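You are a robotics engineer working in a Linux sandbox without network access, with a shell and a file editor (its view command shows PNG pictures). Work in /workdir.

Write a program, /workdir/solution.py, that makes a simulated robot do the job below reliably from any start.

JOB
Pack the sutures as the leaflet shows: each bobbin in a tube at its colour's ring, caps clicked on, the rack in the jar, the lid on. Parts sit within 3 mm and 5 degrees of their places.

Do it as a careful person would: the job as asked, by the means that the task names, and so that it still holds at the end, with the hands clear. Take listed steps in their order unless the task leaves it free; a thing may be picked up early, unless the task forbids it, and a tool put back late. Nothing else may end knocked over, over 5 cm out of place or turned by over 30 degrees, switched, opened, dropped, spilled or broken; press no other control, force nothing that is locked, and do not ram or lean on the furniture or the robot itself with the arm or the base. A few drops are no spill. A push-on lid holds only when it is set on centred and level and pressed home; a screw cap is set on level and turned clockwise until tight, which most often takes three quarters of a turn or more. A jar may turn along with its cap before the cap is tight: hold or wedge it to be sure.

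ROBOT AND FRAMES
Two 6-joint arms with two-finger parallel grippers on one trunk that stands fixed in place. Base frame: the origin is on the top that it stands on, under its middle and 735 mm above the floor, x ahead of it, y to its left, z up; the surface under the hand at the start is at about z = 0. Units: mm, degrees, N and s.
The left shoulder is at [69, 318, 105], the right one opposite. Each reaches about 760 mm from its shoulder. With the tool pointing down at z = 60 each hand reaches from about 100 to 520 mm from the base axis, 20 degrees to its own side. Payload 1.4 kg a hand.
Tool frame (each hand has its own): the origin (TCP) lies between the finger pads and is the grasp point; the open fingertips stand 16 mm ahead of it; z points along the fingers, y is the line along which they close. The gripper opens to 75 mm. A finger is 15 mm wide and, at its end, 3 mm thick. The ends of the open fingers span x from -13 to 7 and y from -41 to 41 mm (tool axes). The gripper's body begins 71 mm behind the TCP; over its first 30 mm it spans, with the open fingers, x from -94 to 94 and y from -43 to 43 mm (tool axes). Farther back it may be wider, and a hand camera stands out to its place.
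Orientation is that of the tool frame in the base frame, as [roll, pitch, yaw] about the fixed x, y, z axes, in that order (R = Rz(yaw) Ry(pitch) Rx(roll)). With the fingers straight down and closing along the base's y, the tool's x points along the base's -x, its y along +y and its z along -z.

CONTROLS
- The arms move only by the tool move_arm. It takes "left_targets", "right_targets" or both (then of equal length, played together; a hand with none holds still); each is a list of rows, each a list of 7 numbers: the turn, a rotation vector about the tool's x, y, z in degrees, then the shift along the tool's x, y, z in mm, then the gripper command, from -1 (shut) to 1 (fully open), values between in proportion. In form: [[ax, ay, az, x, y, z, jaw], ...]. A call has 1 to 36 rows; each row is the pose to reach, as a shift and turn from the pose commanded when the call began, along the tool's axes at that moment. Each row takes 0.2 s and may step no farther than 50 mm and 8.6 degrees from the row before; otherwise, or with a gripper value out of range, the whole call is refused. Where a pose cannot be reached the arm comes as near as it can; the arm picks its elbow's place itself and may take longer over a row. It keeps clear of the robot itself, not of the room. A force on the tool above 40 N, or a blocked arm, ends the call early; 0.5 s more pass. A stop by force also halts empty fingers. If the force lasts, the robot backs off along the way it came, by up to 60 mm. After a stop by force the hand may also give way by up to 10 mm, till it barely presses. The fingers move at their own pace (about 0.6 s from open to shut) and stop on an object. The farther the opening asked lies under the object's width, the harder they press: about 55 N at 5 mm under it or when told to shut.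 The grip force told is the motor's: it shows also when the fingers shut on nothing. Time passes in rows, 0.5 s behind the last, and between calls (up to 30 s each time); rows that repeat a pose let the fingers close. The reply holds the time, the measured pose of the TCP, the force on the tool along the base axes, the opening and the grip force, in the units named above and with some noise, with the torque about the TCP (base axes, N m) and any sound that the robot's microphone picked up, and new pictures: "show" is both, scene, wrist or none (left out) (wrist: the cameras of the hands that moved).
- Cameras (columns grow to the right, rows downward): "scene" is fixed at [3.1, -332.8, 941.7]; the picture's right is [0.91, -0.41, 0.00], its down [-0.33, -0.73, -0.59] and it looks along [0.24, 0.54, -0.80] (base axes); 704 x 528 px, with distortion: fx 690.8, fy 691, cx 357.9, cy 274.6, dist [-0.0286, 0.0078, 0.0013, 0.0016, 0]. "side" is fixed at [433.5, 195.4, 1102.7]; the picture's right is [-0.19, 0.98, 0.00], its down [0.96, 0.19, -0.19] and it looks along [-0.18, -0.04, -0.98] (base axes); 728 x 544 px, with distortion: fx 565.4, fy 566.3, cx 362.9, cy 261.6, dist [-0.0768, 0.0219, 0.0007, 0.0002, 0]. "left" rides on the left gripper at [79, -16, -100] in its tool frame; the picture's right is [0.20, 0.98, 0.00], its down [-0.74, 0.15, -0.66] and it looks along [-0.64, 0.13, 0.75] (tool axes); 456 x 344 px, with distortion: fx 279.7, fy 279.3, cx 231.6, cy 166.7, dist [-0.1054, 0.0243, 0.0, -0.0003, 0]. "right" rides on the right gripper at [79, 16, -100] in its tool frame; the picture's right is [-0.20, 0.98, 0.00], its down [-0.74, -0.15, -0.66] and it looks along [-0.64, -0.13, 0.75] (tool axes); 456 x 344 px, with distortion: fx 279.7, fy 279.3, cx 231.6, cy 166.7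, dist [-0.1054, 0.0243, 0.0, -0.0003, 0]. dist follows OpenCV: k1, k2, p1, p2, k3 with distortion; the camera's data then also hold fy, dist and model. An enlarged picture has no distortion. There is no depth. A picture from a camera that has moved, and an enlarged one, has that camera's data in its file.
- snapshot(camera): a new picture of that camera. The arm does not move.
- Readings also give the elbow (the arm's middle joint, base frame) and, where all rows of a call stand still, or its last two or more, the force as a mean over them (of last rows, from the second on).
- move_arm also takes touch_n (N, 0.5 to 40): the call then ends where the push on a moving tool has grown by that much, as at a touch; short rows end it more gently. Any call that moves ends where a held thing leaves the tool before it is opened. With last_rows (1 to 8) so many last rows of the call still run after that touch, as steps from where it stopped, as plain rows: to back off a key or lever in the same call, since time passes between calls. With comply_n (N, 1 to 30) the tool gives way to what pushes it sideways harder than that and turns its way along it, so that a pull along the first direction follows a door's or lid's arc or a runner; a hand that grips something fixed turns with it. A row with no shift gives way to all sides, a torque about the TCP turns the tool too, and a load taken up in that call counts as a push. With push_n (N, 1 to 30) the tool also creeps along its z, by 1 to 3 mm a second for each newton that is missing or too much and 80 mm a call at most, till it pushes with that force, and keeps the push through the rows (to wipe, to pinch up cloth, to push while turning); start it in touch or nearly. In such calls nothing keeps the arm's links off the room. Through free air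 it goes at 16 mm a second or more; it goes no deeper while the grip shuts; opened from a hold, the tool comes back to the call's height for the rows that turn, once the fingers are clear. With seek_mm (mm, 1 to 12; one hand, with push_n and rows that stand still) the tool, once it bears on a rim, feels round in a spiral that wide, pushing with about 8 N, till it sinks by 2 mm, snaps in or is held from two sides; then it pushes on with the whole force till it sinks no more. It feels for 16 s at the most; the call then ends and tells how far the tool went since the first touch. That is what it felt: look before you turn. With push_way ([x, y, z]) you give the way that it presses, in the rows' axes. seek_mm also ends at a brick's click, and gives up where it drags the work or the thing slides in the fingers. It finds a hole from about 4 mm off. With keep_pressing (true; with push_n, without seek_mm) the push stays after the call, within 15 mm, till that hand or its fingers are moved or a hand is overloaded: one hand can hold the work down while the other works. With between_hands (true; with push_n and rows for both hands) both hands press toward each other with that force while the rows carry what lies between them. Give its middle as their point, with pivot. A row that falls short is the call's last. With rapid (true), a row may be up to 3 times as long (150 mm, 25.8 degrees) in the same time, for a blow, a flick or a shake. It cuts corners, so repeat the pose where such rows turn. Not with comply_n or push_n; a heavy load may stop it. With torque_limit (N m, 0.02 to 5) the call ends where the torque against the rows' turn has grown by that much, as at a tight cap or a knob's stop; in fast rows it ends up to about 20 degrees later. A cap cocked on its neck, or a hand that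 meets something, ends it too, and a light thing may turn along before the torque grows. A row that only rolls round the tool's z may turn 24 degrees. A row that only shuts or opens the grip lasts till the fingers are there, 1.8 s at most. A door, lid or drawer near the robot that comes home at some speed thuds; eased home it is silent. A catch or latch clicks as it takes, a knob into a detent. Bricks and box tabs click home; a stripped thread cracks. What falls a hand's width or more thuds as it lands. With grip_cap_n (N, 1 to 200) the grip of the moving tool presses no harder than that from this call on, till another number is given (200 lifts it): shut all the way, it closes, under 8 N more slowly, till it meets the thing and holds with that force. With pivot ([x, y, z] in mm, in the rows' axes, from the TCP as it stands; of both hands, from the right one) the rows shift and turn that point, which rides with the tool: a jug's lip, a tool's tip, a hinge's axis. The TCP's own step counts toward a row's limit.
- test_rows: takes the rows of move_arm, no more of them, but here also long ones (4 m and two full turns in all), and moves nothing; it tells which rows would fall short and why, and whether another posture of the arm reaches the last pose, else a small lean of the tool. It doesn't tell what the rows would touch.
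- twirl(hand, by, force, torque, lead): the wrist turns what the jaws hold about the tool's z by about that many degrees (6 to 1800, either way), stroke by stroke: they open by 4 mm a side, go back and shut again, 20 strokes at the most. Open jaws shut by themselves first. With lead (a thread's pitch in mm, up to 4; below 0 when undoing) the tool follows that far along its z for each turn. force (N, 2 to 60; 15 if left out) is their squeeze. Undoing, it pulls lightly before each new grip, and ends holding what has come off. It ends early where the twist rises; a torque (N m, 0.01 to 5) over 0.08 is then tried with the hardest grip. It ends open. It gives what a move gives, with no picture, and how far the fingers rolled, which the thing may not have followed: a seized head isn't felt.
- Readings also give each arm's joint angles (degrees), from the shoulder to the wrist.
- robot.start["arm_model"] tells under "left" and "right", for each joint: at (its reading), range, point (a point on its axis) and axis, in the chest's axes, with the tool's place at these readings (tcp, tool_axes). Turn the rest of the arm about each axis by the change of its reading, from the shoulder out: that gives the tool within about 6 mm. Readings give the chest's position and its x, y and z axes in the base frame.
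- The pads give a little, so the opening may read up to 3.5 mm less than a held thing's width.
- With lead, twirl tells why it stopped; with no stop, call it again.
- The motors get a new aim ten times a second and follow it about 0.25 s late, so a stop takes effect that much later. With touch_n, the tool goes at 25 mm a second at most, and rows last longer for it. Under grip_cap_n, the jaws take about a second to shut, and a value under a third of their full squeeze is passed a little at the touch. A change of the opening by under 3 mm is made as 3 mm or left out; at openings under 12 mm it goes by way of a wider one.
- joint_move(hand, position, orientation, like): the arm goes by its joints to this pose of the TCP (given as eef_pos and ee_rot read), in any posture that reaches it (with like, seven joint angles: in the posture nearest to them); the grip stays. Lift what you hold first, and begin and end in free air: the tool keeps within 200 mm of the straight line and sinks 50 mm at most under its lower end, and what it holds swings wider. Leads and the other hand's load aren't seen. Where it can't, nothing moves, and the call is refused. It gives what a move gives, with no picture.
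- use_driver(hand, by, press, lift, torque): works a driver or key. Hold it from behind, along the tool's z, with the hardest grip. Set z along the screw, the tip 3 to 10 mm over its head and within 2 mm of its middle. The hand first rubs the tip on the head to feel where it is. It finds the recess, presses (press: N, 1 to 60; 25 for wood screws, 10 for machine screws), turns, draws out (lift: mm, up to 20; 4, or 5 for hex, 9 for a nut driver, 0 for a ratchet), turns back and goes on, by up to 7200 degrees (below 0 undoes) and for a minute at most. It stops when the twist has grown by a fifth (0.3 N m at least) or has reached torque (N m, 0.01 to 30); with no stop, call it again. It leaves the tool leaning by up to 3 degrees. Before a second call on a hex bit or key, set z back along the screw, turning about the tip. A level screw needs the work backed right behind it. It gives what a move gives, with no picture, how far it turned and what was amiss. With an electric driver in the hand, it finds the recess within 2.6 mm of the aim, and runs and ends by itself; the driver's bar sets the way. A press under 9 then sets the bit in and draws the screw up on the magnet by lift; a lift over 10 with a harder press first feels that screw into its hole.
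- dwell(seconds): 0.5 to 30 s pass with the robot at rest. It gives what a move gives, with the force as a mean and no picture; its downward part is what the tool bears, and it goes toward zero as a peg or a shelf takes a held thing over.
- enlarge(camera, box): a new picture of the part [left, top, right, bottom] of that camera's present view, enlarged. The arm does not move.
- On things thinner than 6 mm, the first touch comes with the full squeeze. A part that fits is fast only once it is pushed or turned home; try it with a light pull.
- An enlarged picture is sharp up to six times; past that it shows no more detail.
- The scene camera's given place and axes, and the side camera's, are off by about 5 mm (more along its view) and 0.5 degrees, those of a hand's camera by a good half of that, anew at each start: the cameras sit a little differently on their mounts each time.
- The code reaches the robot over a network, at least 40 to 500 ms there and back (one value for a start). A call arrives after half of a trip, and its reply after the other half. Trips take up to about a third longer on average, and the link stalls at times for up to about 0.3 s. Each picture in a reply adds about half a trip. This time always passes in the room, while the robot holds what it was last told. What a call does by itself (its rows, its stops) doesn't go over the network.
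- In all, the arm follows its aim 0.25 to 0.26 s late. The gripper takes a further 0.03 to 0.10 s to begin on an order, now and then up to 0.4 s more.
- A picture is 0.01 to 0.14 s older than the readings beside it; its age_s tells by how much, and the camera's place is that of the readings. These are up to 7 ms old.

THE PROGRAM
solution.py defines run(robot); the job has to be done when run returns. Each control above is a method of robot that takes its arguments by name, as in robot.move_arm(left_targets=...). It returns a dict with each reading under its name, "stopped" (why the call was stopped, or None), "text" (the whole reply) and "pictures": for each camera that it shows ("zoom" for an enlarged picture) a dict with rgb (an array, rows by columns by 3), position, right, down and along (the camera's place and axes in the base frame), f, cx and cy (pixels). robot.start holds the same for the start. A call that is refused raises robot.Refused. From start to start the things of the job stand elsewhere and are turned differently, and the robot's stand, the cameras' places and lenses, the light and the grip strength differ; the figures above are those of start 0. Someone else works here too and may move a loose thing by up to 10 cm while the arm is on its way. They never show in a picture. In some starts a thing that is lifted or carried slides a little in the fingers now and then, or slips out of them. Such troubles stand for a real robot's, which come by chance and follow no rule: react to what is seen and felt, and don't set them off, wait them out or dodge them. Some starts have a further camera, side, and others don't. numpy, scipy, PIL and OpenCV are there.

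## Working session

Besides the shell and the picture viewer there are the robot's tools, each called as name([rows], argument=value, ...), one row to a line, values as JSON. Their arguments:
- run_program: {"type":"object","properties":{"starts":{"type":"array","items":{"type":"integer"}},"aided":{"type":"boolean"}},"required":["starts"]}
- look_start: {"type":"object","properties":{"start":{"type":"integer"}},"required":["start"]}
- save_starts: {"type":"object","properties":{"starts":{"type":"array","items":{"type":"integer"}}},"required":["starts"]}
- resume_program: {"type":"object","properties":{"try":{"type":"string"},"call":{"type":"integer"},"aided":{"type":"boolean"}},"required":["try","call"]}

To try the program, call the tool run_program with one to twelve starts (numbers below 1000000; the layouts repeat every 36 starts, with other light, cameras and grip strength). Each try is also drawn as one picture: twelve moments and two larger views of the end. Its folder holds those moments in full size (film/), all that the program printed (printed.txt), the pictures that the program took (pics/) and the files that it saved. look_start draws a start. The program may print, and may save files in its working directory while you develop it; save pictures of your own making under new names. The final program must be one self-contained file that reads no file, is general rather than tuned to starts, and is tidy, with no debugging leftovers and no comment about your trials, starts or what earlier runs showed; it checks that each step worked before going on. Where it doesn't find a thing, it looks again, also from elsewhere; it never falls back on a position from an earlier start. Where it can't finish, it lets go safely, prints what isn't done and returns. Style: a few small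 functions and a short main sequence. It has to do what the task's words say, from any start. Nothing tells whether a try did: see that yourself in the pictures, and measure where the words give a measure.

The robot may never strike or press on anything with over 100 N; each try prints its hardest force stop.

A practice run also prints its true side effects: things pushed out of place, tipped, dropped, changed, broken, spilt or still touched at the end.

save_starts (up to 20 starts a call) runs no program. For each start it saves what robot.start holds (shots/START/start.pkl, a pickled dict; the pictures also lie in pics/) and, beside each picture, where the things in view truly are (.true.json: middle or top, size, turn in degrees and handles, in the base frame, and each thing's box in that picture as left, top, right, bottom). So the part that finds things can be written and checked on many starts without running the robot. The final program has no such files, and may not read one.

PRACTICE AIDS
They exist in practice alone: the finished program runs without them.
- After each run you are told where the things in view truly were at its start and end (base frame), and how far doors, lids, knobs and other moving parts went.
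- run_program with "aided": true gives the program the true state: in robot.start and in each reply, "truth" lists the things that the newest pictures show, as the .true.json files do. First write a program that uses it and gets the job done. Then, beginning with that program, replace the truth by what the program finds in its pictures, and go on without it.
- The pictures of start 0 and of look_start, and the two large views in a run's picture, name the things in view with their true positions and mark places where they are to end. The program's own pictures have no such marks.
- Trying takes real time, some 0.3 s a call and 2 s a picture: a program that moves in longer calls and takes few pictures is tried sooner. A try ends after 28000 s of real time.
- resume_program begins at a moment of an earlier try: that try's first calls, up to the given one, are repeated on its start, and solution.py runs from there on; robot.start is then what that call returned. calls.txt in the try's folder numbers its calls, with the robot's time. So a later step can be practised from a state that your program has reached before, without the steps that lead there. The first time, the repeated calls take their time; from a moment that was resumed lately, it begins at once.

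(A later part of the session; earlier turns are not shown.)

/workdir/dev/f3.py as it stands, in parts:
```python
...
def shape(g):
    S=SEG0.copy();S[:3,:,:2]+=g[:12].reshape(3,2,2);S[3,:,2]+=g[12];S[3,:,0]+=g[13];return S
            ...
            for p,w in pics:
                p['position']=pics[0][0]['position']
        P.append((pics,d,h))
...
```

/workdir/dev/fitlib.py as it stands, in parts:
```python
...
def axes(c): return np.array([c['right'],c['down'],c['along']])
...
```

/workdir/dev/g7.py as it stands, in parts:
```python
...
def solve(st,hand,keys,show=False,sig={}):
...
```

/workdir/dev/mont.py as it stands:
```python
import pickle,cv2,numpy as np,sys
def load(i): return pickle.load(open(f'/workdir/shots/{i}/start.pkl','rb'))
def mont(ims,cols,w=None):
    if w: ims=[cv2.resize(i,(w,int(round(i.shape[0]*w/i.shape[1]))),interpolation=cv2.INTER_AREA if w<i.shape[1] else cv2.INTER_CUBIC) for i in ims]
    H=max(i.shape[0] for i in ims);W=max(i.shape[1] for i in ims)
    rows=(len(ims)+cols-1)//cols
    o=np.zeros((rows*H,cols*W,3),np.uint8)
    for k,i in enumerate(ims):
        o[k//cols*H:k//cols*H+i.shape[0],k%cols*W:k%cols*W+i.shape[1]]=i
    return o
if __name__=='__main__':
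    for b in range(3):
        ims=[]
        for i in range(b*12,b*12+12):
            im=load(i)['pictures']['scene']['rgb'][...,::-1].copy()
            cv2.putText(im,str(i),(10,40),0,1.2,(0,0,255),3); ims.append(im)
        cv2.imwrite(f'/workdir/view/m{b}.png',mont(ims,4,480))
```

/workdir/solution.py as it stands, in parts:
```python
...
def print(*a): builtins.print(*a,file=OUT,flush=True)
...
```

```bash
cd /workdir
mkdir -p src; cat > src/a_base.py <<'EOF'
"""Packs the sutures: tubes into the rack, bobbins by ring colour, caps on, rack into the jar, lid on.

Lengths are in mm and angles in degrees. Poses are 4 x 4 matrices; points of the table plane and of
pictures are complex numbers.
"""
from dataclasses import dataclass

import cv2
import numpy as np
from numpy.linalg import inv, norm
from scipy.ndimage import maximum_filter
from scipy.optimize import least_squares, linear_sum_assignment
from scipy.signal import fftconvolve
from scipy.spatial.transform import Rotation


class Trouble(Exception):
    """A step has not worked."""


# ---------------------------------------------------------------- geometry

def shift(x=0.0, y=0.0, z=0.0):
    pose = np.tile(np.eye(4), np.broadcast(x, y, z).shape + (1, 1))
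    pose[..., 0, 3], pose[..., 1, 3], pose[..., 2, 3] = x, y, z
    return pose


def spin(axis, angle):
    i, j = (axis + 1) % 3, (axis + 2) % 3
    pose = np.tile(np.eye(4), np.shape(angle) + (1, 1))
    pose[..., i, i] = pose[..., j, j] = np.cos(np.radians(angle))
    pose[..., j, i] = np.sin(np.radians(angle))
    pose[..., i, j] = -pose[..., j, i]
    return pose


def to_pose(motion):
    """The pose of a shift and a rotation vector."""
    pose = shift(*motion[:3])
    pose[:3, :3] = cv2.Rodrigues(np.radians(motion[3:]))[0]
    return pose


def to_motion(pose):
    return np.concatenate([pose[..., :3, 3], Rotation.from_matrix(pose[..., :3, :3]).as_rotvec(degrees=True)], -1)


def displaced(pose, motion):
    """The pose shifted, and turned about its own origin, in the outer frame's axes."""
    origin = shift(*pose[:3, 3])
    return origin @ to_pose(motion) @ inv(origin) @ pose


def transform(pose, points):
    return points @ np.swapaxes(pose[..., :3, :3], -1, -2) + pose[..., None, :3, 3]


def polar(angle):
    return np.exp(1j * np.radians(angle))


def flat(pose):
    return pose[..., 0, 3] + 1j * pose[..., 1, 3]


def space(spots, z):
    return np.stack(np.broadcast_arrays(np.real(spots), np.imag(spots), z), -1)


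def standing(spot, z=0.0, yaw=0.0):
    return shift(np.real(spot), np.imag(spot), z) @ spin(2, yaw)


def leaning(azimuth, tilt):
    """A hand whose fingers point down and lean toward the azimuth, with its camera behind them."""
    return spin(2, azimuth) @ spin(1, 180 - np.asarray(tilt))


# ---------------------------------------------------------------- the arm's links

LINKS = ((2, (20, 0, 0)), (1, (0, 0, 264)), (1, (-60, 0, 245)), (1, (0, 0, 74)), (0, (0, 0, 0)), (2, (44, 0, 166.3)))
LOWEST = np.array([-140, -85, 24, -88, -88, -118])
HIGHEST = np.array([140, 115, 170, 88, 88, 118])
HOME = np.array([0, 25, 80, 75, 0, 0])


def forward(joints):
    pose = np.eye(4)
    for (axis, link), angle in zip(LINKS, np.moveaxis(joints, -1, 0)):
        pose = pose @ spin(axis, angle) @ shift(*link)
    return pose


def inverse(pose):
    """The joint angles for a tool pose; beyond reach the elbow comes out straight."""
    wrist = pose[..., :3, 3] - pose[..., :3, :3] @ LINKS[5][1]
    swing = np.degrees(np.arctan2(wrist[..., 1], wrist[..., 0]))
    hand = spin(2, -swing) @ pose
    pitch = np.arctan2(-hand[..., 0, 2], -hand[..., 2, 2]) + np.pi
    line = wrist[..., 2] + 1j * (np.hypot(wrist[..., 0], wrist[..., 1]) - 20) - 74 * np.exp(1j * pitch)
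    upper, fore = 264, 245 - 60j
    bend = np.arccos(np.clip((abs(line) ** 2 - upper ** 2 - abs(fore) ** 2) / (2 * upper * abs(fore)), -1, 1))
    shoulder = np.angle(line / (upper + abs(fore) * np.exp(1j * bend)))
    elbow = bend - np.angle(fore)
    return np.degrees(np.stack([np.radians(swing), shoulder, elbow, pitch - shoulder - elbow,
                                np.arcsin(np.clip(-hand[..., 1, 2], -1, 1)),
                                np.arctan2(hand[..., 1, 0], hand[..., 1, 1])], -1))


def hand_spheres(opening):
    """Spheres (x, y, z, radius) in the tool frame that outline the fingers, the hand and its camera."""
    z = np.r_[16:-56:-4.0]
    back = np.interp(-z, [-16, 40, 53], [-5, -55, -88])
    thickness = np.interp(-z, [-16, 10, 50], [3, 7, 27])
    fingers = [np.c_[x + 0 * z, side * (opening / 2 + out) + 0 * z, z, 0 * z]
               for x in (7, back) for side in (1, -1) for out in (0, thickness)]
    body = [(x, y, -82, 22) for x in (0, -38, -75) for y in (-30, 30)] + [(-44, 0, z, 42) for z in (-120, -170)]
    return np.vstack(fingers + body + [(20, 0, -115, 16), (50, 0, -112, 20), (82, 8, -104, 24), (82, -8, -104, 24)])


def clearance(poses, spheres, posts):
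    """How far the spheres, carried to each pose, stay from upright cylinders (spot, radius, top)."""
    points = transform(poses, spheres[:, :3])[..., None, :]
    spot, radius, top = np.array(posts).T
    beside = abs(points[..., 0] + 1j * points[..., 1] - spot) - radius.real
    return (np.maximum(beside, points[..., 2] - top.real).min(-1) - spheres[:, 3]).min(-1)


EOF
cat > src/b_shapes.py <<'EOF'
# ---------------------------------------------------------------- the things

WHOLE, NEAR, FAR = (-180, 180), (-80, 80), (100, 260)
HOLES = 31.5 * polar(60 * np.arange(6))
ROW = 40 * (np.arange(6) - 2.5) + 0j
GRID = 52 * np.add.outer([-1, 0, 1], [-0.5j, 0.5j]).ravel()


@dataclass(frozen=True, eq=False)
class Shape:
    """A round thing, described from the middle of its foot."""
    name: str
    rings: tuple            # circular edges: (spot, radius, height, arc as seen from the camera)
    walls: tuple = ()       # upright walls: (radius, from height, to height)
    radius: float = 0.0     # where it is gripped
    top: float = 0.0
    grip: float = 0.0       # height of the tool's origin in the grip

    def outline(self, eye):
        """Points on the edges that an eye at this place sees, and the edges' directions."""
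        view = complex(eye[0], eye[1])
        points, directions = [], []
        for spot, radius, z, (first, last) in self.rings:
            count = int(np.clip(radius * 4, 16, 90) * (last - first) / 360)
            around = polar(np.angle(view - spot, deg=True) + np.linspace(first, last, count))
            points.append(space(spot + radius * around, z))
            directions.append(space(1j * around, 0))
        for radius, low, high in self.walls:
            z = np.linspace(low, high, int(np.clip((high - low) / 1.5, 4, 30)))
            for side in (1, -1):
                angle = np.angle(view) + side * np.arccos(min(1, radius / abs(view)))
                points.append(space(radius * np.exp(1j * angle), z))
                directions.append(space(0 * z, 1))
        return np.vstack(points), np.vstack(directions)


TUBE = Shape("tube", ((0, 8.5, 72, WHOLE), (0, 7.0, 72, WHOLE)), ((8.5, 40, 70),), 8.5, 72, 68)
BOBBIN = Shape("bobbin", ((0, 4.5, 60, WHOLE), (0, 6, 58.5, FAR)), ((6, 30, 57),), 6, 60, 58)
CAP = Shape("cap", ((0, 11, 15, WHOLE), (0, 11, 0, NEAR)), ((11, 1, 14),), 11, 16, 16)
RACK = Shape("rack", tuple((spot, radius, 40, WHOLE) for spot in HOLES for radius in (14.55, 10.4)),
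             (), 8, 118, 114)
LID = Shape("lid", ((0, 55, 11, WHOLE), (0, 8, 38, WHOLE)), ((11, 23, 34),), 11, 38, 33)
JAR = Shape("jar", ((0, 53.3, 134, WHOLE), (0, 50.7, 134, WHOLE), (0, 50.7, 3.5, WHOLE)),
            ((53.3, 10, 125), (50.7, 10, 125)), 53.3, 134)


class Fingers:
    """The open fingers' edges in the tool frame."""
    EDGES = (((6.2, 40.67, 13), (6.2, 43.7, -4), 12), ((6.35, 44.45, -10), (6.3, 49.25, -22), 10),
             ((-8, 37.2, 11.5), (-28.3, 38, -11), 14), ((6.9, 38.5, 14.4), (6.9, 39.7, 14.4), 3))

    def outline(self, eye):
        lines = [np.linspace(*edge) * [1, side, 1] for edge in self.EDGES for side in (1, -1)]
        directions = np.vstack([np.gradient(line, axis=0) for line in lines])
        return np.vstack(lines), directions / norm(directions, axis=1, keepdims=True)


EOF
cat > src/c_vision.py <<'EOF'
# ---------------------------------------------------------------- seeing

def camera_pose(shot):
    pose = shift(*shot["position"])
    pose[:3, :3] = Rotation.from_matrix(np.array([shot["right"], shot["down"], shot["along"]]).T).as_matrix()
    return pose


class Picture:
    """An enlarged picture, which has no distortion, and the pose of its camera."""

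    def __init__(self, shot, camera):
        self.shot, self.camera = shot, camera
        self.image = cv2.GaussianBlur(np.sqrt(128 * shot["rgb"].astype(np.float32)), (0, 0), 0.7)

    def seen_from(self, frame):
        return Picture(self.shot, inv(frame) @ self.camera)

    def project(self, points):
        x, y, z = np.moveaxis((points - self.camera[:3, 3]) @ self.camera[:3, :3], -1, 0)
        return (x + 1j * y) / np.maximum(z, 1) * self.shot["f"] + complex(self.shot["cx"], self.shot["cy"])

    def shows(self, at):
        height, width = self.image.shape[:2]
        return (at.real > 2) & (at.imag > 2) & (at.real < width - 3) & (at.imag < height - 3)

    def sample(self, at, blur=0.0):
        image = cv2.GaussianBlur(self.image, (0, 0), blur) if blur else self.image
        return cv2.remap(image, np.float32(at.real), np.float32(at.imag), cv2.INTER_LINEAR,
                         borderMode=cv2.BORDER_REPLICATE)

    def edges(self, at, normal, reach):
        """Offsets along each normal, and for each how surely an edge lies there (0 to 1)."""
        offsets = np.arange(-reach - 1.5, reach + 1.6, 0.5)
        level = sum(self.sample(at[:, None] + normal[:, None] * (offsets + 1j * aside)) for aside in range(-2, 3)) / 5
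        slope = norm(level[:, 4:] - level[:, :-4], axis=2)
        middle = slope[:, 1:-1]
        peaks = (middle >= slope[:, :-2]) & (middle > slope[:, 2:]) & self.shows(at)[:, None]
        return offsets[3:-3], peaks * middle ** 4 / (middle ** 4 + (2.5 * self.grain()) ** 4)

    def grain(self):
        return max(0.3, 1.3 * np.median(norm(self.image[2::8, ::4] - self.image[:-2:8, ::4], axis=2)))

    def edge_field(self, grid, z):
        """Edge directions, as doubled angles, in a view from above of the level z."""
        at = self.project(space(grid, z))
        middle = len(at) // 2
        top = self.sample(at, min(2, 0.3 * abs(np.diff(at[middle])[middle])))
        tensor = ((cv2.Sobel(top, -1, 1, 0) + 1j * cv2.Sobel(top, -1, 0, 1)) ** 2).sum(2) / 64
        return tensor / (abs(tensor) + self.grain() ** 2) * self.shows(at)


def fit(picture, shape, start, spread, widths=(4, 2.5, 1.5, 1, 1)):
    """Move a pose till the shape's outline lies on edges. Returns it with the share of outline found.

    The spread tells how far it may be off in x, y, z and in the turns about them.
    """
    motion, prior = np.zeros(6), np.diag(1 / np.square(spread))
    for width in widths:
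        pose = displaced(start, motion)
        points, directions = shape.outline((inv(pose) @ picture.camera)[:3, 3])
        at = picture.project(transform(pose, points))
        normal = 1j * np.exp(1j * np.angle(picture.project(transform(pose, points + 0.1 * directions)) - at))
        nearby = np.array([displaced(start, motion + step) for step in 0.01 * np.eye(6)])
        slopes = ((picture.project(transform(nearby, points)) - at) / normal).real.T / 0.01
        offsets, sureness = picture.edges(at, normal, round(3 * width))
        step = np.zeros(6)
        for _ in range(5):
            share = sureness * np.exp(-0.5 * ((offsets - (slopes @ step)[:, None]) / width) ** 2)
            total = share.sum(1) + 1e-9
            weighted = slopes.T * total / (total + 0.3) / (2 * width) ** 2
            step = np.linalg.solve(weighted @ slopes + prior, weighted @ (share @ offsets / total) - prior @ motion)
        motion += step
    return displaced(start, motion), share.max(1).sum() / max(picture.shows(at).sum(), 0.6 * len(at))


def square(middle, half, step):
    line = np.arange(-half, half + step / 2, step)
    return middle + line + 1j * line[:, None]


def ring_map(pictures, grid, rings):
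    """How well level circles (radius, height) around each spot of the grid lie on edges."""
    step = abs(grid[0, 1] - grid[0, 0])
    total = 0
    for radius, z in rings:
        cover = sum(picture.shows(picture.project(space(grid, z))) for picture in pictures)
        edge_field = sum(picture.edge_field(grid, z) for picture in pictures) / np.maximum(cover, 1)
        around = square(0, step * np.ceil(radius / step + 2), step)
        weight = np.exp(-0.5 * ((abs(around) - radius) / (0.6 * step)) ** 2)
        total += radius * fftconvolve(edge_field, weight / weight.sum() * np.exp(-2j * np.angle(around)), "same").real
    return total / sum(radius for radius, _ in rings)


def pattern_map(score, step, slots, period):
    """For each spot, the best mean score over a turned pattern of slots, and that turn."""
    pad = int(abs(slots).max() / step) + 2
    padded = np.pad(maximum_filter(score, 2), pad).astype(np.float32)
    best, yaws = np.full(score.shape, -1, np.float32), np.zeros(score.shape)
    for yaw in np.arange(0, period, 57 * step / abs(slots).max()):
        corners = np.round(slots * polar(yaw) / step + 0.5 + 0.5j) + pad * (1 + 1j)
        mean = sum(padded[int(at.imag):, int(at.real):][:len(score), :len(score)] for at in corners) / len(slots)
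        yaws[mean > best] = yaw
        best = np.maximum(best, mean)
    return best, yaws


EOF
cat > src/d_arm.py <<'EOF'
# ---------------------------------------------------------------- moving

OPEN = 75.0
SAFE_HEIGHT = 155.0     # over everything on the table
ERROR_SPREAD = np.array([0.7, 0.5, 0.5, 3, 2, 2.5] + [2, 2, 1, 0.15, 0.4, 0.01] + [0.7, 0.4, 0.7, 0.35, 0.35, 0.35])


def enlarge(robot, camera, target=None, half=0.0, pose=None):
    """An undistorted picture of the whole view, or of what lies within half of a target."""
    lens = robot.start["pictures"][camera]
    size = np.array(lens["rgb"].shape[1::-1])
    box = np.r_[0, 0, size]
    if target is not None:
        local = inv(pose) @ np.r_[target, 1]
        ray = local[:2] / max(local[2], 1)
        middle = lens["f"] * ray * (1 + lens["dist"][0] * min(1, ray @ ray)) + [lens["cx"], lens["cy"]]
        extent = size * np.clip(lens["f"] * half / max(local[2], 1) / size[1], 1 / 12, 1 / 2)
        middle = np.clip(middle, extent, size - extent)
        box = np.r_[middle - extent, middle + extent]
    return robot.enlarge(camera=camera, box=[float(edge) for edge in box])["pictures"]["zoom"]


class Arm:
    """One arm, commanded in true poses: a model of its joint and camera errors corrects the readings."""

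    def __init__(self, robot, hand):
        self.robot, self.hand = robot, hand
        self.base = shift(60, 300 if hand == "left" else -300, 105)
        self.jaw, self.load = OPEN, None
        self.read(robot.start)
        self.told_mount = inv(self.reading) @ camera_pose(robot.start["pictures"][hand])
        self.finger_mount = self.told_mount
        self.assume(np.zeros(len(ERROR_SPREAD)))

    def assume(self, errors):
        """Take these joint offsets, this error of the base (as seen at home) and this of the camera."""
        self.offsets = errors[:6]
        told, true = (shift(*forward(HOME + offsets)[:3, 3]) for offsets in (0, self.offsets))
        self.frame = self.base @ told @ to_pose(errors[6:12] + [0, 0, 0, 0, -0.7, 0]) @ inv(true)
        self.mount = to_pose(errors[12:]) @ self.finger_mount

    def read(self, reply):
        self.reading = shift(*reply[self.hand + "_eef_pos"])
        self.reading[:3, :3] = Rotation.from_euler("xyz", reply[self.hand + "_ee_rot"], degrees=True).as_matrix()
        self.opening = reply[self.hand + "_opening"]
        self.force = np.array(reply[self.hand + "_force"])

    def true(self, reading):
        return self.frame @ forward(inverse(inv(self.base) @ reading) + self.offsets)

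    @property
    def pose(self):
        return self.true(self.reading)

    def joints(self, poses):
        return inverse(inv(self.frame) @ poses) - self.offsets

    def leeway(self, poses):
        """How far the joints stay from their limits."""
        joints = self.joints(poses)
        return np.minimum(joints - LOWEST, HIGHEST - joints).min(-1)

    def look(self, target=None, half=0.0):
        shot = enlarge(self.robot, self.hand, target, half, self.pose @ self.mount)
        self.reading = camera_pose(shot) @ inv(self.told_mount)
        return Picture(shot, self.pose @ self.mount)

    def line(self, start, end, count=30):
        motion = to_motion(inv(start) @ end)
        poses = np.array([start @ to_pose(share * motion) for share in np.linspace(0, 1, count)])
        return np.clip(self.joints(poses), LOWEST + 1, HIGHEST - 1)

    def play(self, legs, step, **options):
        """Follow legs of joint angles, resting after each. Returns the last reply."""
        poses = []
        for leg in legs:
            leg = self.base @ forward(leg)
            motions = to_motion(inv(leg[:-1]) @ leg[1:])
            effort = np.r_[0, np.cumsum(np.maximum(norm(motions[:, :3], axis=1) / step, norm(motions[:, 3:], axis=1) / 7))]
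            for mark in np.linspace(0, effort[-1], int(effort[-1]) + 2)[1:]:
                i, share = divmod(min(np.interp(mark, effort, np.arange(len(leg))), len(motions) - 1e-6), 1)
                poses.append(leg[int(i)] @ to_pose(share * motions[int(i)]))
            poses.append(poses[-1])
        for first in range(0, len(poses), 36):
            motions = to_motion(inv(self.reading) @ poses[first:first + 36])
            rows = [[*motion[3:], *motion[:3], 2 * self.jaw / OPEN - 1] for motion in motions.tolist()]
            reply = self.robot.move_arm(**{self.hand + "_targets": rows}, **options)
            self.read(reply)
            if reply["stopped"]:
                break
        return reply

    def glide(self, goal, step=12, **options):
        return self.play([self.line(self.pose, goal)], step, **options)

    def settle(self, goal, tolerance=0.35):
        """Go straight to a pose and work off what the joints' friction leaves."""
        for _ in range(6):
            reply = self.glide(goal)
            if reply["stopped"]:
                raise Trouble(reply["stopped"])
            if abs(flat(self.pose) - flat(goal)) < tolerance and abs(self.pose[2, 3] - goal[2, 3]) < 3 * tolerance:
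                break

    def travel(self, goal):
        """Go up, over and down."""
        height = SAFE_HEIGHT + (self.load.shape.grip if self.load else 16)
        up, down = (self.line(end, shift(z=max(0, height - end[2, 3])) @ end) for end in (self.pose, goal))
        reply = self.play([up, np.linspace(up[-1], down[-1], 40), down[::-1]], 30 if self.load else 40)
        if reply["stopped"]:
            raise Trouble(reply["stopped"])

    def set_jaw(self, opening, **options):
        self.jaw = opening
        rows = [[0, 0, 0, 0, 0, 0, 2 * opening / OPEN - 1]]
        self.read(self.robot.move_arm(**{self.hand + "_targets": rows}, **options))

    def park(self):
        side = np.sign(self.base[1, 3])
        self.travel(self.base @ forward(np.array([70 * side, -15, 75, 85, 0, 0])))


EOF
python - <<'EOF'
src=''.join(open(f'/workdir/src/{n}.py').read() for n in ('a_base','b_shapes','c_vision','d_arm'))
exec(src)
np.set_printoptions(precision=2,suppress=True)
rng=np.random.default_rng(0);q=rng.uniform(LOWEST*.6+HIGHEST*0,HIGHEST*.6,(1000,6));q[:,1]=rng.uniform(0,60,1000);q[:,2]=rng.uniform(30,120,1000);q[:,3]=rng.uniform(0,80,1000)
e=abs(inverse(forward(q))-q).max(1);print((e>1e-6).mean())
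print(shift(60,300,105)@forward(np.array([70,-15,75,85,0,0])))
import sys;sys.path.insert(0,'/workdir/dev')
from mont import load
for i in range(36):
    s=load(i);print(i,s['left_eef_pos'],s['left_joint angles'][0],s['right_eef_pos'],s['right_joint angles'][0]) if i in (0,1,2,14,24,26,27,30) else 0
print(s['pictures']['left'].keys(), s['pictures']['scene'].keys())
EOF
```

```text
0.0
[[ -0.28  -0.94   0.2  140.59]
 [ -0.77   0.34   0.54 521.43]
 [ -0.57   0.    -0.82 312.39]
 [  0.     0.     0.     1.  ]]
0 [187.2, 626.3, 118.9] -62.1 [398.6, -297.8, 130.4] 0.2
1 [158.3, 539.8, 132.0] -59.0 [398.6, -298.0, 130.8] 0.2
2 [400.2, 297.8, 111.5] 0.3 [399.3, -298.2, 130.7] 0.2
14 [299.8, 242.3, 135.3] 11.4 [398.2, -297.9, 130.7] 0.2
24 [298.9, 242.6, 135.3] 11.4 [397.1, -297.6, 135.5] 0.3
26 [300.9, 242.1, 131.7] 11.4 [306.7, -298.3, 132.5] 0.3
27 [307.5, 297.8, 131.3] 0.3 [398.3, -297.9, 130.8] 0.2
30 [308.5, 297.5, 131.2] 0.3 [398.7, -297.7, 130.9] 0.2
dict_keys(['position', 'right', 'down', 'along', 'f', 'cx', 'cy', 'fy', 'dist', 'model', 'age_s', 'rgb']) dict_keys(['position', 'right', 'down', 'along', 'f', 'cx', 'cy', 'fy', 'dist', 'model', 'age_s', 'rgb'])
```

```bash
cd /workdir; cat > build.sh <<'EOF'
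#!/bin/bash
# usage: build.sh [extra files appended after the program]
cd /workdir; cat src/[a-z]_*.py "$@" > solution.py; python -c "import ast;ast.parse(open('/workdir/solution.py').read())"; wc -l solution.py
EOF
chmod +x build.sh
cat > dev/x1.py <<'EOF'
import pickle
def run(robot):
    rng=np.random.default_rng(0);out=[]
    arm=Arm(robot,'left');arm.park();Arm(robot,'right').park()
    pics={}
    for c in ('scene','side'):
        if c not in robot.start['pictures']: continue
        H,W=robot.start['pictures'][c]['rgb'].shape[:2]
        pics[c]=[robot.enlarge(camera=c,box=[0,0,W,H])['pictures']['zoom']]+[robot.enlarge(camera=c,box=[x*W,y*H,(x+.53)*W,(y+.53)*H])['pictures']['zoom'] for x in (0,.47) for y in (0,.47)]
    pickle.dump(pics,open('fixed.pkl','wb'))
    if abs(robot.start['left_eef_pos'][1]-626.3)>1: return
    arm.travel(arm.frame@forward(np.array([0,5,85,70,0,0.])))
    while len(out)<400:
        r=rng.uniform(70,260);a=rng.uniform(-70,70)
        T=standing(60+300j+r*polar(a),rng.uniform(15,150))@leaning(a+rng.uniform(-100,100),rng.uniform(-15,45))
        if arm.leeway(T)<0: continue
        m=to_motion(inv(arm.reading)@T).tolist()
        rep=robot.test_rows(left_targets=[[*m[3:],*m[:3],1]])
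        out.append((T,{k:v for k,v in rep.items() if k!='pictures'}))
    pickle.dump(out,open('tests.pkl','wb'))
EOF
./build.sh dev/x1.py
```

```text
435 solution.py
```

run_program(starts=[0,4,10,12,18,26,28,30])

```text
start 0: the program ran to its end; ended at 83 s after 413 calls; force stops 0; side effects: none; picture: runs/009_start0/film.png
truly, at the start (base frame, mm): tube rack middle [222.0, 218.0, 59.0], turned -71.0 degrees; suture tube middle [365.0, 502.0, 41.0], turned 28.0 degrees; suture bobbin middle [253.0, 429.0, 35.0], turned 8.0 degrees; suture tube middle [383.0, 466.0, 41.0], turned 28.0 degrees; suture bobbin middle [236.0, 548.0, 35.0], turned 8.0 degrees; suture tube middle [402.0, 431.0, 41.0], turned 28.0 degrees; suture bobbin middle [265.0, 350.0, 35.0], turned 8.0 degrees; suture tube middle [420.0, 396.0, 41.0], turned 28.0 degrees; suture bobbin middle [242.0, 509.0, 35.0], turned 8.0 degrees; suture tube middle [439.0, 360.0, 41.0], turned 28.0 degrees; suture bobbin middle [259.0, 390.0, 35.0], turned 8.0 degrees; suture tube middle [457.0, 325.0, 41.0], turned 28.0 degrees; suture bobbin middle [247.0, 469.0, 35.0], turned 8.0 degrees; soaking jar middle [424.0, -144.0, 67.0], turned -14.0 degrees; steel lid middle [430.0, 81.0, 19.0], turned -9.0 degrees; tube cap middle [238.0, 70.0, 12.0], turned -2.0 degrees
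truly, at the end (base frame, mm): tube rack middle [222.0, 218.0, 59.0], turned -71.0 degrees; suture tube middle [365.0, 502.0, 41.0], turned 28.0 degrees; suture bobbin middle [253.0, 429.0, 35.0], turned 8.0 degrees; suture tube middle [383.0, 466.0, 41.0], turned 28.0 degrees; suture bobbin middle [236.0, 548.0, 35.0], turned 8.0 degrees; suture tube middle [402.0, 431.0, 41.0], turned 28.0 degrees; suture bobbin middle [265.0, 350.0, 35.0], turned 8.0 degrees; suture tube middle [420.0, 396.0, 41.0], turned 28.0 degrees; suture bobbin middle [242.0, 509.0, 35.0], turned 8.0 degrees; suture tube middle [439.0, 360.0, 41.0], turned 28.0 degrees; suture bobbin middle [259.0, 390.0, 35.0], turned 8.0 degrees; suture tube middle [457.0, 325.0, 41.0], turned 28.0 degrees; suture bobbin middle [247.0, 469.0, 35.0], turned 8.0 degrees; soaking jar middle [424.0, -144.0, 67.0], turned -14.0 degrees; steel lid middle [430.0, 81.0, 19.0], turned -9.0 degrees; tube cap middle [238.0, 70.0, 12.0], turned -2.0 degrees

start 4: the program ran to its end; ended at 10 s after 12 calls; force stops 0; side effects: none; picture: runs/009_start4/film.png
truly, at the start (base frame, mm): tube rack middle [281.0, 276.0, 59.0], turned -22.0 degrees; suture tube middle [416.0, 499.0, 41.0], turned 11.0 degrees; suture bobbin middle [163.0, 375.0, 35.0], turned 8.0 degrees; suture tube middle [424.0, 460.0, 41.0], turned 11.0 degrees; suture bobbin middle [146.0, 494.0, 35.0], turned 8.0 degrees; suture tube middle [431.0, 421.0, 41.0], turned 11.0 degrees; suture bobbin middle [175.0, 296.0, 35.0], turned 8.0 degrees; suture tube middle [438.0, 381.0, 41.0], turned 11.0 degrees; suture bobbin middle [152.0, 454.0, 35.0], turned 8.0 degrees; suture tube middle [446.0, 342.0, 41.0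], turned 11.0 degrees; suture bobbin middle [169.0, 336.0, 35.0], turned 8.0 degrees; suture tube middle [453.0, 303.0, 41.0], turned 11.0 degrees; suture bobbin middle [158.0, 415.0, 35.0], turned 8.0 degrees; soaking jar middle [435.0, -167.0, 67.0], turned 13.0 degrees; steel lid middle [400.0, 97.0, 19.0], turned 2.0 degrees; tube cap middle [213.0, 49.0, 12.0], turned -5.0 degrees
truly, at the end (base frame, mm): tube rack middle [281.0, 276.0, 59.0], turned -22.0 degrees; suture tube middle [416.0, 499.0, 41.0], turned 11.0 degrees; suture bobbin middle [163.0, 375.0, 35.0], turned 8.0 degrees; suture tube middle [424.0, 460.0, 41.0], turned 11.0 degrees; suture bobbin middle [146.0, 494.0, 35.0], turned 8.0 degrees; suture tube middle [431.0, 421.0, 41.0], turned 11.0 degrees; suture bobbin middle [175.0, 296.0, 35.0], turned 8.0 degrees; suture tube middle [438.0, 381.0, 41.0], turned 11.0 degrees; suture bobbin middle [152.0, 454.0, 35.0], turned 8.0 degrees; suture tube middle [446.0, 342.0, 41.0], turned 11.0 degrees; suture bobbin middle [169.0, 336.0, 35.0], turned 8.0 degrees; suture tube middle [453.0, 303.0, 41.0], turned 11.0 degrees; suture bobbin middle [158.0, 415.0, 35.0], turned 8.0 degrees; soaking jar middle [435.0, -167.0, 67.0], turned 13.0 degrees; steel lid middle [400.0, 97.0, 19.0], turned 2.0 degrees; tube cap middle [213.0, 49.0, 12.0], turned -5.0 degrees

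start 10: the program ran to its end; ended at 13 s after 12 calls; force stops 0; side effects: none; picture: runs/009_start10/film.png
truly, at the start (base frame, mm): tube rack middle [291.0, 210.0, 59.0], turned -107.0 degrees; suture tube middle [469.0, 439.0, 41.0], turned -20.0 degrees; suture bobbin middle [174.0, 357.0, 35.0], turned 7.0 degrees; suture tube middle [455.0, 402.0, 41.0], turned -20.0 degrees; suture bobbin middle [160.0, 476.0, 35.0], turned 7.0 degrees; suture tube middle [442.0, 364.0, 41.0], turned -20.0 degrees; suture bobbin middle [184.0, 278.0, 35.0], turned 7.0 degrees; suture tube middle [429.0, 326.0, 41.0], turned -20.0 degrees; suture bobbin middle [165.0, 437.0, 35.0], turned 7.0 degrees; suture tube middle [415.0, 289.0, 41.0], turned -20.0 degrees; suture bobbin middle [179.0, 318.0, 35.0], turned 7.0 degrees; suture tube middle [402.0, 251.0, 41.0], turned -20.0 degrees; suture bobbin middle [170.0, 397.0, 35.0], turned 7.0 degrees; soaking jar middle [435.0, -129.0, 67.0], turned 97.0 degrees; steel lid middle [436.0, 22.0, 19.0], turned -85.0 degrees; tube cap middle [240.0, 34.0, 12.0], turned 6.0 degrees
truly, at the end (base frame, mm): tube rack middle [291.0, 210.0, 59.0], turned -107.0 degrees; suture tube middle [469.0, 439.0, 41.0], turned -20.0 degrees; suture bobbin middle [174.0, 357.0, 35.0], turned 7.0 degrees; suture tube middle [455.0, 402.0, 41.0], turned -20.0 degrees; suture bobbin middle [160.0, 476.0, 35.0], turned 7.0 degrees; suture tube middle [442.0, 364.0, 41.0], turned -20.0 degrees; suture bobbin middle [184.0, 278.0, 35.0], turned 7.0 degrees; suture tube middle [429.0, 326.0, 41.0], turned -20.0 degrees; suture bobbin middle [165.0, 437.0, 35.0], turned 7.0 degrees; suture tube middle [415.0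, 289.0, 41.0], turned -20.0 degrees; suture bobbin middle [179.0, 318.0, 35.0], turned 7.0 degrees; suture tube middle [402.0, 251.0, 41.0], turned -20.0 degrees; suture bobbin middle [170.0, 397.0, 35.0], turned 7.0 degrees; soaking jar middle [435.0, -129.0, 67.0], turned 97.0 degrees; steel lid middle [436.0, 22.0, 19.0], turned -85.0 degrees; tube cap middle [240.0, 34.0, 12.0], turned 6.0 degrees

start 12: the program ran to its end; ended at 43 s after 413 calls; force stops 0; side effects: none; picture: runs/009_start12/film.png
truly, at the start (base frame, mm): tube rack middle [228.0, 213.0, 59.0], turned 35.0 degrees; suture tube middle [386.0, 548.0, 41.0], turned 22.0 degrees; suture bobbin middle [282.0, 440.0, 35.0], turned 2.0 degrees; suture tube middle [401.0, 511.0, 41.0], turned 22.0 degrees; suture bobbin middle [278.0, 560.0, 35.0], turned 2.0 degrees; suture tube middle [416.0, 474.0, 41.0], turned 22.0 degrees; suture bobbin middle [284.0, 360.0, 35.0], turned 2.0 degrees; suture tube middle [431.0, 437.0, 41.0], turned 22.0 degrees; suture bobbin middle [280.0, 520.0, 35.0], turned 2.0 degrees; suture tube middle [446.0, 400.0, 41.0], turned 22.0 degrees; suture bobbin middle [283.0, 400.0, 35.0], turned 2.0 degrees; suture tube middle [461.0, 362.0, 41.0], turned 22.0 degrees; suture bobbin middle [281.0, 480.0, 35.0], turned 2.0 degrees; soaking jar middle [497.0, -124.0, 67.0], turned -160.0 degrees; steel lid middle [417.0, 77.0, 19.0], turned 6.0 degrees; tube cap middle [234.0, 72.0, 12.0], turned -33.0 degrees
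truly, at the end (base frame, mm): tube rack middle [228.0, 213.0, 59.0], turned 35.0 degrees; suture tube middle [386.0, 548.0, 41.0], turned 22.0 degrees; suture bobbin middle [282.0, 440.0, 35.0], turned 2.0 degrees; suture tube middle [401.0, 511.0, 41.0], turned 22.0 degrees; suture bobbin middle [278.0, 560.0, 35.0], turned 2.0 degrees; suture tube middle [416.0, 474.0, 41.0], turned 22.0 degrees; suture bobbin middle [284.0, 360.0, 35.0], turned 2.0 degrees; suture tube middle [431.0, 437.0, 41.0], turned 22.0 degrees; suture bobbin middle [280.0, 520.0, 35.0], turned 2.0 degrees; suture tube middle [446.0, 400.0, 41.0], turned 22.0 degrees; suture bobbin middle [283.0, 400.0, 35.0], turned 2.0 degrees; suture tube middle [461.0, 362.0, 41.0], turned 22.0 degrees; suture bobbin middle [281.0, 480.0, 35.0], turned 2.0 degrees; soaking jar middle [497.0, -124.0, 67.0], turned -160.0 degrees; steel lid middle [417.0, 77.0, 19.0], turned 6.0 degrees; tube cap middle [234.0, 72.0, 12.0], turned -33.0 degrees

start 18: the program ran to its end; ended at 13 s after 12 calls; force stops 0; side effects: none; picture: runs/009_start18/film.png
truly, at the start (base frame, mm): tube rack middle [291.0, 237.0, 59.0], turned -90.0 degrees; suture tube middle [406.0, 562.0, 41.0], turned 11.0 degrees; suture bobbin middle [245.0, 409.0, 35.0], turned 18.0 degrees; suture tube middle [413.0, 523.0, 41.0], turned 11.0 degrees; suture bobbin middle [209.0, 524.0, 35.0], turned 18.0 degrees; suture tube middle [421.0, 484.0, 41.0], turned 11.0 degrees; suture bobbin middle [270.0, 333.0, 35.0], turned 18.0 degrees; suture tube middle [428.0, 444.0, 41.0], turned 11.0 degrees; suture bobbin middle [221.0, 485.0, 35.0], turned 18.0 degrees; suture tube middle [436.0, 405.0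, 41.0], turned 11.0 degrees; suture bobbin middle [258.0, 371.0, 35.0], turned 18.0 degrees; suture tube middle [444.0, 366.0, 41.0], turned 11.0 degrees; suture bobbin middle [233.0, 447.0, 35.0], turned 18.0 degrees; soaking jar middle [530.0, -114.0, 67.0], turned 12.0 degrees; steel lid middle [365.0, 70.0, 19.0], turned -12.0 degrees; tube cap middle [177.0, 86.0, 12.0], turned -6.0 degrees
truly, at the end (base frame, mm): tube rack middle [291.0, 237.0, 59.0], turned -90.0 degrees; suture tube middle [406.0, 562.0, 41.0], turned 11.0 degrees; suture bobbin middle [245.0, 409.0, 35.0], turned 18.0 degrees; suture tube middle [413.0, 523.0, 41.0], turned 11.0 degrees; suture bobbin middle [209.0, 524.0, 35.0], turned 18.0 degrees; suture tube middle [421.0, 484.0, 41.0], turned 11.0 degrees; suture bobbin middle [270.0, 333.0, 35.0], turned 18.0 degrees; suture tube middle [428.0, 444.0, 41.0], turned 11.0 degrees; suture bobbin middle [221.0, 485.0, 35.0], turned 18.0 degrees; suture tube middle [436.0, 405.0, 41.0], turned 11.0 degrees; suture bobbin middle [258.0, 371.0, 35.0], turned 18.0 degrees; suture tube middle [444.0, 366.0, 41.0], turned 11.0 degrees; suture bobbin middle [233.0, 447.0, 35.0], turned 18.0 degrees; soaking jar middle [530.0, -114.0, 67.0], turned 12.0 degrees; steel lid middle [365.0, 70.0, 19.0], turned -12.0 degrees; tube cap middle [177.0, 86.0, 12.0], turned -6.0 degrees

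start 26: the program crashed; ended at 2 s after 1 calls; force stops 0; side effects: none; picture: runs/009_start26/film.png
truly, at the start (base frame, mm): tube rack middle [320.0, -229.0, 59.0], turned -31.0 degrees; suture tube middle [267.0, 112.0, 41.0], turned 46.0 degrees; suture bobbin middle [160.0, -148.0, 35.0], turned 76.0 degrees; suture tube middle [295.0, 85.0, 41.0], turned 46.0 degrees; suture bobbin middle [44.0, -119.0, 35.0], turned 76.0 degrees; suture tube middle [324.0, 57.0, 41.0], turned 46.0 degrees; suture bobbin middle [238.0, -168.0, 35.0], turned 76.0 degrees; suture tube middle [353.0, 29.0, 41.0], turned 46.0 degrees; suture bobbin middle [83.0, -128.0, 35.0], turned 76.0 degrees; suture tube middle [382.0, 2.0, 41.0], turned 46.0 degrees; suture bobbin middle [199.0, -158.0, 35.0], turned 76.0 degrees; suture tube middle [411.0, -26.0, 41.0], turned 46.0 degrees; suture bobbin middle [121.0, -138.0, 35.0], turned 76.0 degrees; soaking jar middle [726.0, -405.0, 67.0], turned -140.0 degrees; steel lid middle [574.0, -264.0, 19.0], turned -158.0 degrees; tube cap middle [382.0, -381.0, 12.0], turned 24.0 degrees
truly, at the end (base frame, mm): tube rack middle [320.0, -229.0, 59.0], turned -31.0 degrees; suture tube middle [267.0, 112.0, 41.0], turned 46.0 degrees; suture bobbin middle [160.0, -148.0, 35.0], turned 76.0 degrees; suture tube middle [295.0, 85.0, 41.0], turned 46.0 degrees; suture bobbin middle [44.0, -119.0, 35.0], turned 76.0 degrees; suture tube middle [324.0, 57.0, 41.0], turned 46.0 degrees; suture bobbin middle [238.0, -168.0, 35.0], turned 76.0 degrees; suture tube middle [353.0, 29.0, 41.0], turned 46.0 degrees; suture bobbin middle [83.0, -128.0, 35.0], turned 76.0 degrees; suture tube middle [382.0, 2.0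, 41.0], turned 46.0 degrees; suture bobbin middle [199.0, -158.0, 35.0], turned 76.0 degrees; suture tube middle [411.0, -26.0, 41.0], turned 46.0 degrees; suture bobbin middle [121.0, -138.0, 35.0], turned 76.0 degrees; soaking jar middle [726.0, -405.0, 67.0], turned -140.0 degrees; steel lid middle [574.0, -264.0, 19.0], turned -158.0 degrees; tube cap middle [382.0, -381.0, 12.0], turned 24.0 degrees
Traceback (most recent call last):
  File "solution.py", line 419, in run
    arm=Arm(robot,'left');arm.park();Arm(robot,'right').park()
                          ~~~~~~~~^^
  File "solution.py", line 413, in park
    self.travel(self.base @ forward(np.array([70 * side, -15, 75, 85, 0, 0])))
    ~~~~~~~~~~~^^^^^^^^^^^^^^^^^^^^^^^^^^^^^^^^^^^^^^^^^^^^^^^^^^^^^^^^^^^^^^^
  File "solution.py", line 404, in travel
    raise Trouble(reply["stopped"])
<run_path>.Trouble: stopped in row 7 (left hand): the arm was blocked; the commanded pose is now the measured one

start 28: the program ran to its end; ended at 11 s after 12 calls; force stops 0; side effects: none; picture: runs/009_start28/film.png
truly, at the start (base frame, mm): tube rack middle [325.0, 240.0, 59.0], turned -92.0 degrees; suture tube middle [461.0, 543.0, 41.0], turned -24.0 degrees; suture bobbin middle [201.0, 348.0, 35.0], turned -8.0 degrees; suture tube middle [445.0, 506.0, 41.0], turned -24.0 degrees; suture bobbin middle [217.0, 467.0, 35.0], turned -8.0 degrees; suture tube middle [429.0, 470.0, 41.0], turned -24.0 degrees; suture bobbin middle [190.0, 269.0, 35.0], turned -8.0 degrees; suture tube middle [413.0, 433.0, 41.0], turned -24.0 degrees; suture bobbin middle [212.0, 427.0, 35.0], turned -8.0 degrees; suture tube middle [397.0, 396.0, 41.0], turned -24.0 degrees; suture bobbin middle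 [195.0, 308.0, 35.0], turned -8.0 degrees; suture tube middle [381.0, 360.0, 41.0], turned -24.0 degrees; suture bobbin middle [206.0, 387.0, 35.0], turned -8.0 degrees; soaking jar middle [446.0, -149.0, 67.0], turned 149.0 degrees; steel lid middle [444.0, 110.0, 19.0], turned 8.0 degrees; tube cap middle [252.0, 90.0, 12.0], turned 4.0 degrees
truly, at the end (base frame, mm): tube rack middle [325.0, 240.0, 59.0], turned -92.0 degrees; suture tube middle [461.0, 543.0, 41.0], turned -24.0 degrees; suture bobbin middle [201.0, 348.0, 35.0], turned -8.0 degrees; suture tube middle [445.0, 506.0, 41.0], turned -24.0 degrees; suture bobbin middle [217.0, 467.0, 35.0], turned -8.0 degrees; suture tube middle [429.0, 470.0, 41.0], turned -24.0 degrees; suture bobbin middle [190.0, 269.0, 35.0], turned -8.0 degrees; suture tube middle [413.0, 433.0, 41.0], turned -24.0 degrees; suture bobbin middle [212.0, 427.0, 35.0], turned -8.0 degrees; suture tube middle [397.0, 396.0, 41.0], turned -24.0 degrees; suture bobbin middle [195.0, 308.0, 35.0], turned -8.0 degrees; suture tube middle [381.0, 360.0, 41.0], turned -24.0 degrees; suture bobbin middle [206.0, 387.0, 35.0], turned -8.0 degrees; soaking jar middle [446.0, -149.0, 67.0], turned 149.0 degrees; steel lid middle [444.0, 110.0, 19.0], turned 8.0 degrees; tube cap middle [252.0, 90.0, 12.0], turned 4.0 degrees

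start 30: the program ran to its end; ended at 15 s after 12 calls; force stops 0; side effects: none; picture: runs/009_start30/film.png
truly, at the start (base frame, mm): tube rack middle [303.0, -112.0, 59.0], turned 130.0 degrees; suture tube middle [276.0, 103.0, 41.0], turned 47.0 degrees; suture bobbin middle [202.0, -185.0, 35.0], turned 32.0 degrees; suture tube middle [305.0, 76.0, 41.0], turned 47.0 degrees; suture bobbin middle [138.0, -84.0, 35.0], turned 32.0 degrees; suture tube middle [335.0, 48.0, 41.0], turned 47.0 degrees; suture bobbin middle [245.0, -253.0, 35.0], turned 32.0 degrees; suture tube middle [364.0, 21.0, 41.0], turned 47.0 degrees; suture bobbin middle [159.0, -118.0, 35.0], turned 32.0 degrees; suture tube middle [393.0, -6.0, 41.0], turned 47.0 degrees; suture bobbin middle [224.0, -219.0, 35.0], turned 32.0 degrees; suture tube middle [422.0, -34.0, 41.0], turned 47.0 degrees; suture bobbin middle [181.0, -151.0, 35.0], turned 32.0 degrees; soaking jar middle [628.0, -289.0, 67.0], turned -75.0 degrees; steel lid middle [504.0, -162.0, 19.0], turned -165.0 degrees; tube cap middle [342.0, -320.0, 12.0], turned 56.0 degrees
truly, at the end (base frame, mm): tube rack middle [303.0, -112.0, 59.0], turned 130.0 degrees; suture tube middle [276.0, 103.0, 41.0], turned 47.0 degrees; suture bobbin middle [202.0, -185.0, 35.0], turned 32.0 degrees; suture tube middle [305.0, 76.0, 41.0], turned 47.0 degrees; suture bobbin middle [138.0, -84.0, 35.0], turned 32.0 degrees; suture tube middle [335.0, 48.0, 41.0], turned 47.0 degrees; suture bobbin middle [245.0, -253.0, 35.0], turned 32.0 degrees; suture tube middle [364.0, 21.0, 41.0], turned 47.0 degrees; suture bobbin middle [159.0, -118.0, 35.0], turned 32.0 degrees; suture tube middle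 [393.0, -6.0, 41.0], turned 47.0 degrees; suture bobbin middle [224.0, -219.0, 35.0], turned 32.0 degrees; suture tube middle [422.0, -34.0, 41.0], turned 47.0 degrees; suture bobbin middle [181.0, -151.0, 35.0], turned 32.0 degrees; soaking jar middle [628.0, -289.0, 67.0], turned -75.0 degrees; steel lid middle [504.0, -162.0, 19.0], turned -165.0 degrees; tube cap middle [342.0, -320.0, 12.0], turned 56.0 degrees
```

```bash
cd /workdir; ls runs/009_start26 runs/009_start26/film; cat runs/009_start26/calls.txt | cut -c1-1500; python - <<'EOF'
import sys; sys.path.insert(0,'dev')
from mont import *
import glob
f=sorted(glob.glob('runs/009_start26/film/*'))
s=load(26)
cv2.imwrite('view/a.png',mont([s['pictures']['scene']['rgb'][...,::-1],s['pictures']['left']['rgb'][...,::-1],cv2.imread(f[len(f)//2]),cv2.imread(f[-1])],2,800))
EOF
```

```text
runs/009_start26:
calls.txt
film
film.png
pics
printed.txt
solution.py

runs/009_start26/film:
00_0s.png
01_0s.png
02_0s.png
03_0s.png
04_0s.png
05_0s.png
06_2s.png
07_2s.png
08_2s.png
09_2s.png
10_2s.png
11_2s.png
1 2.0 s move_arm
```

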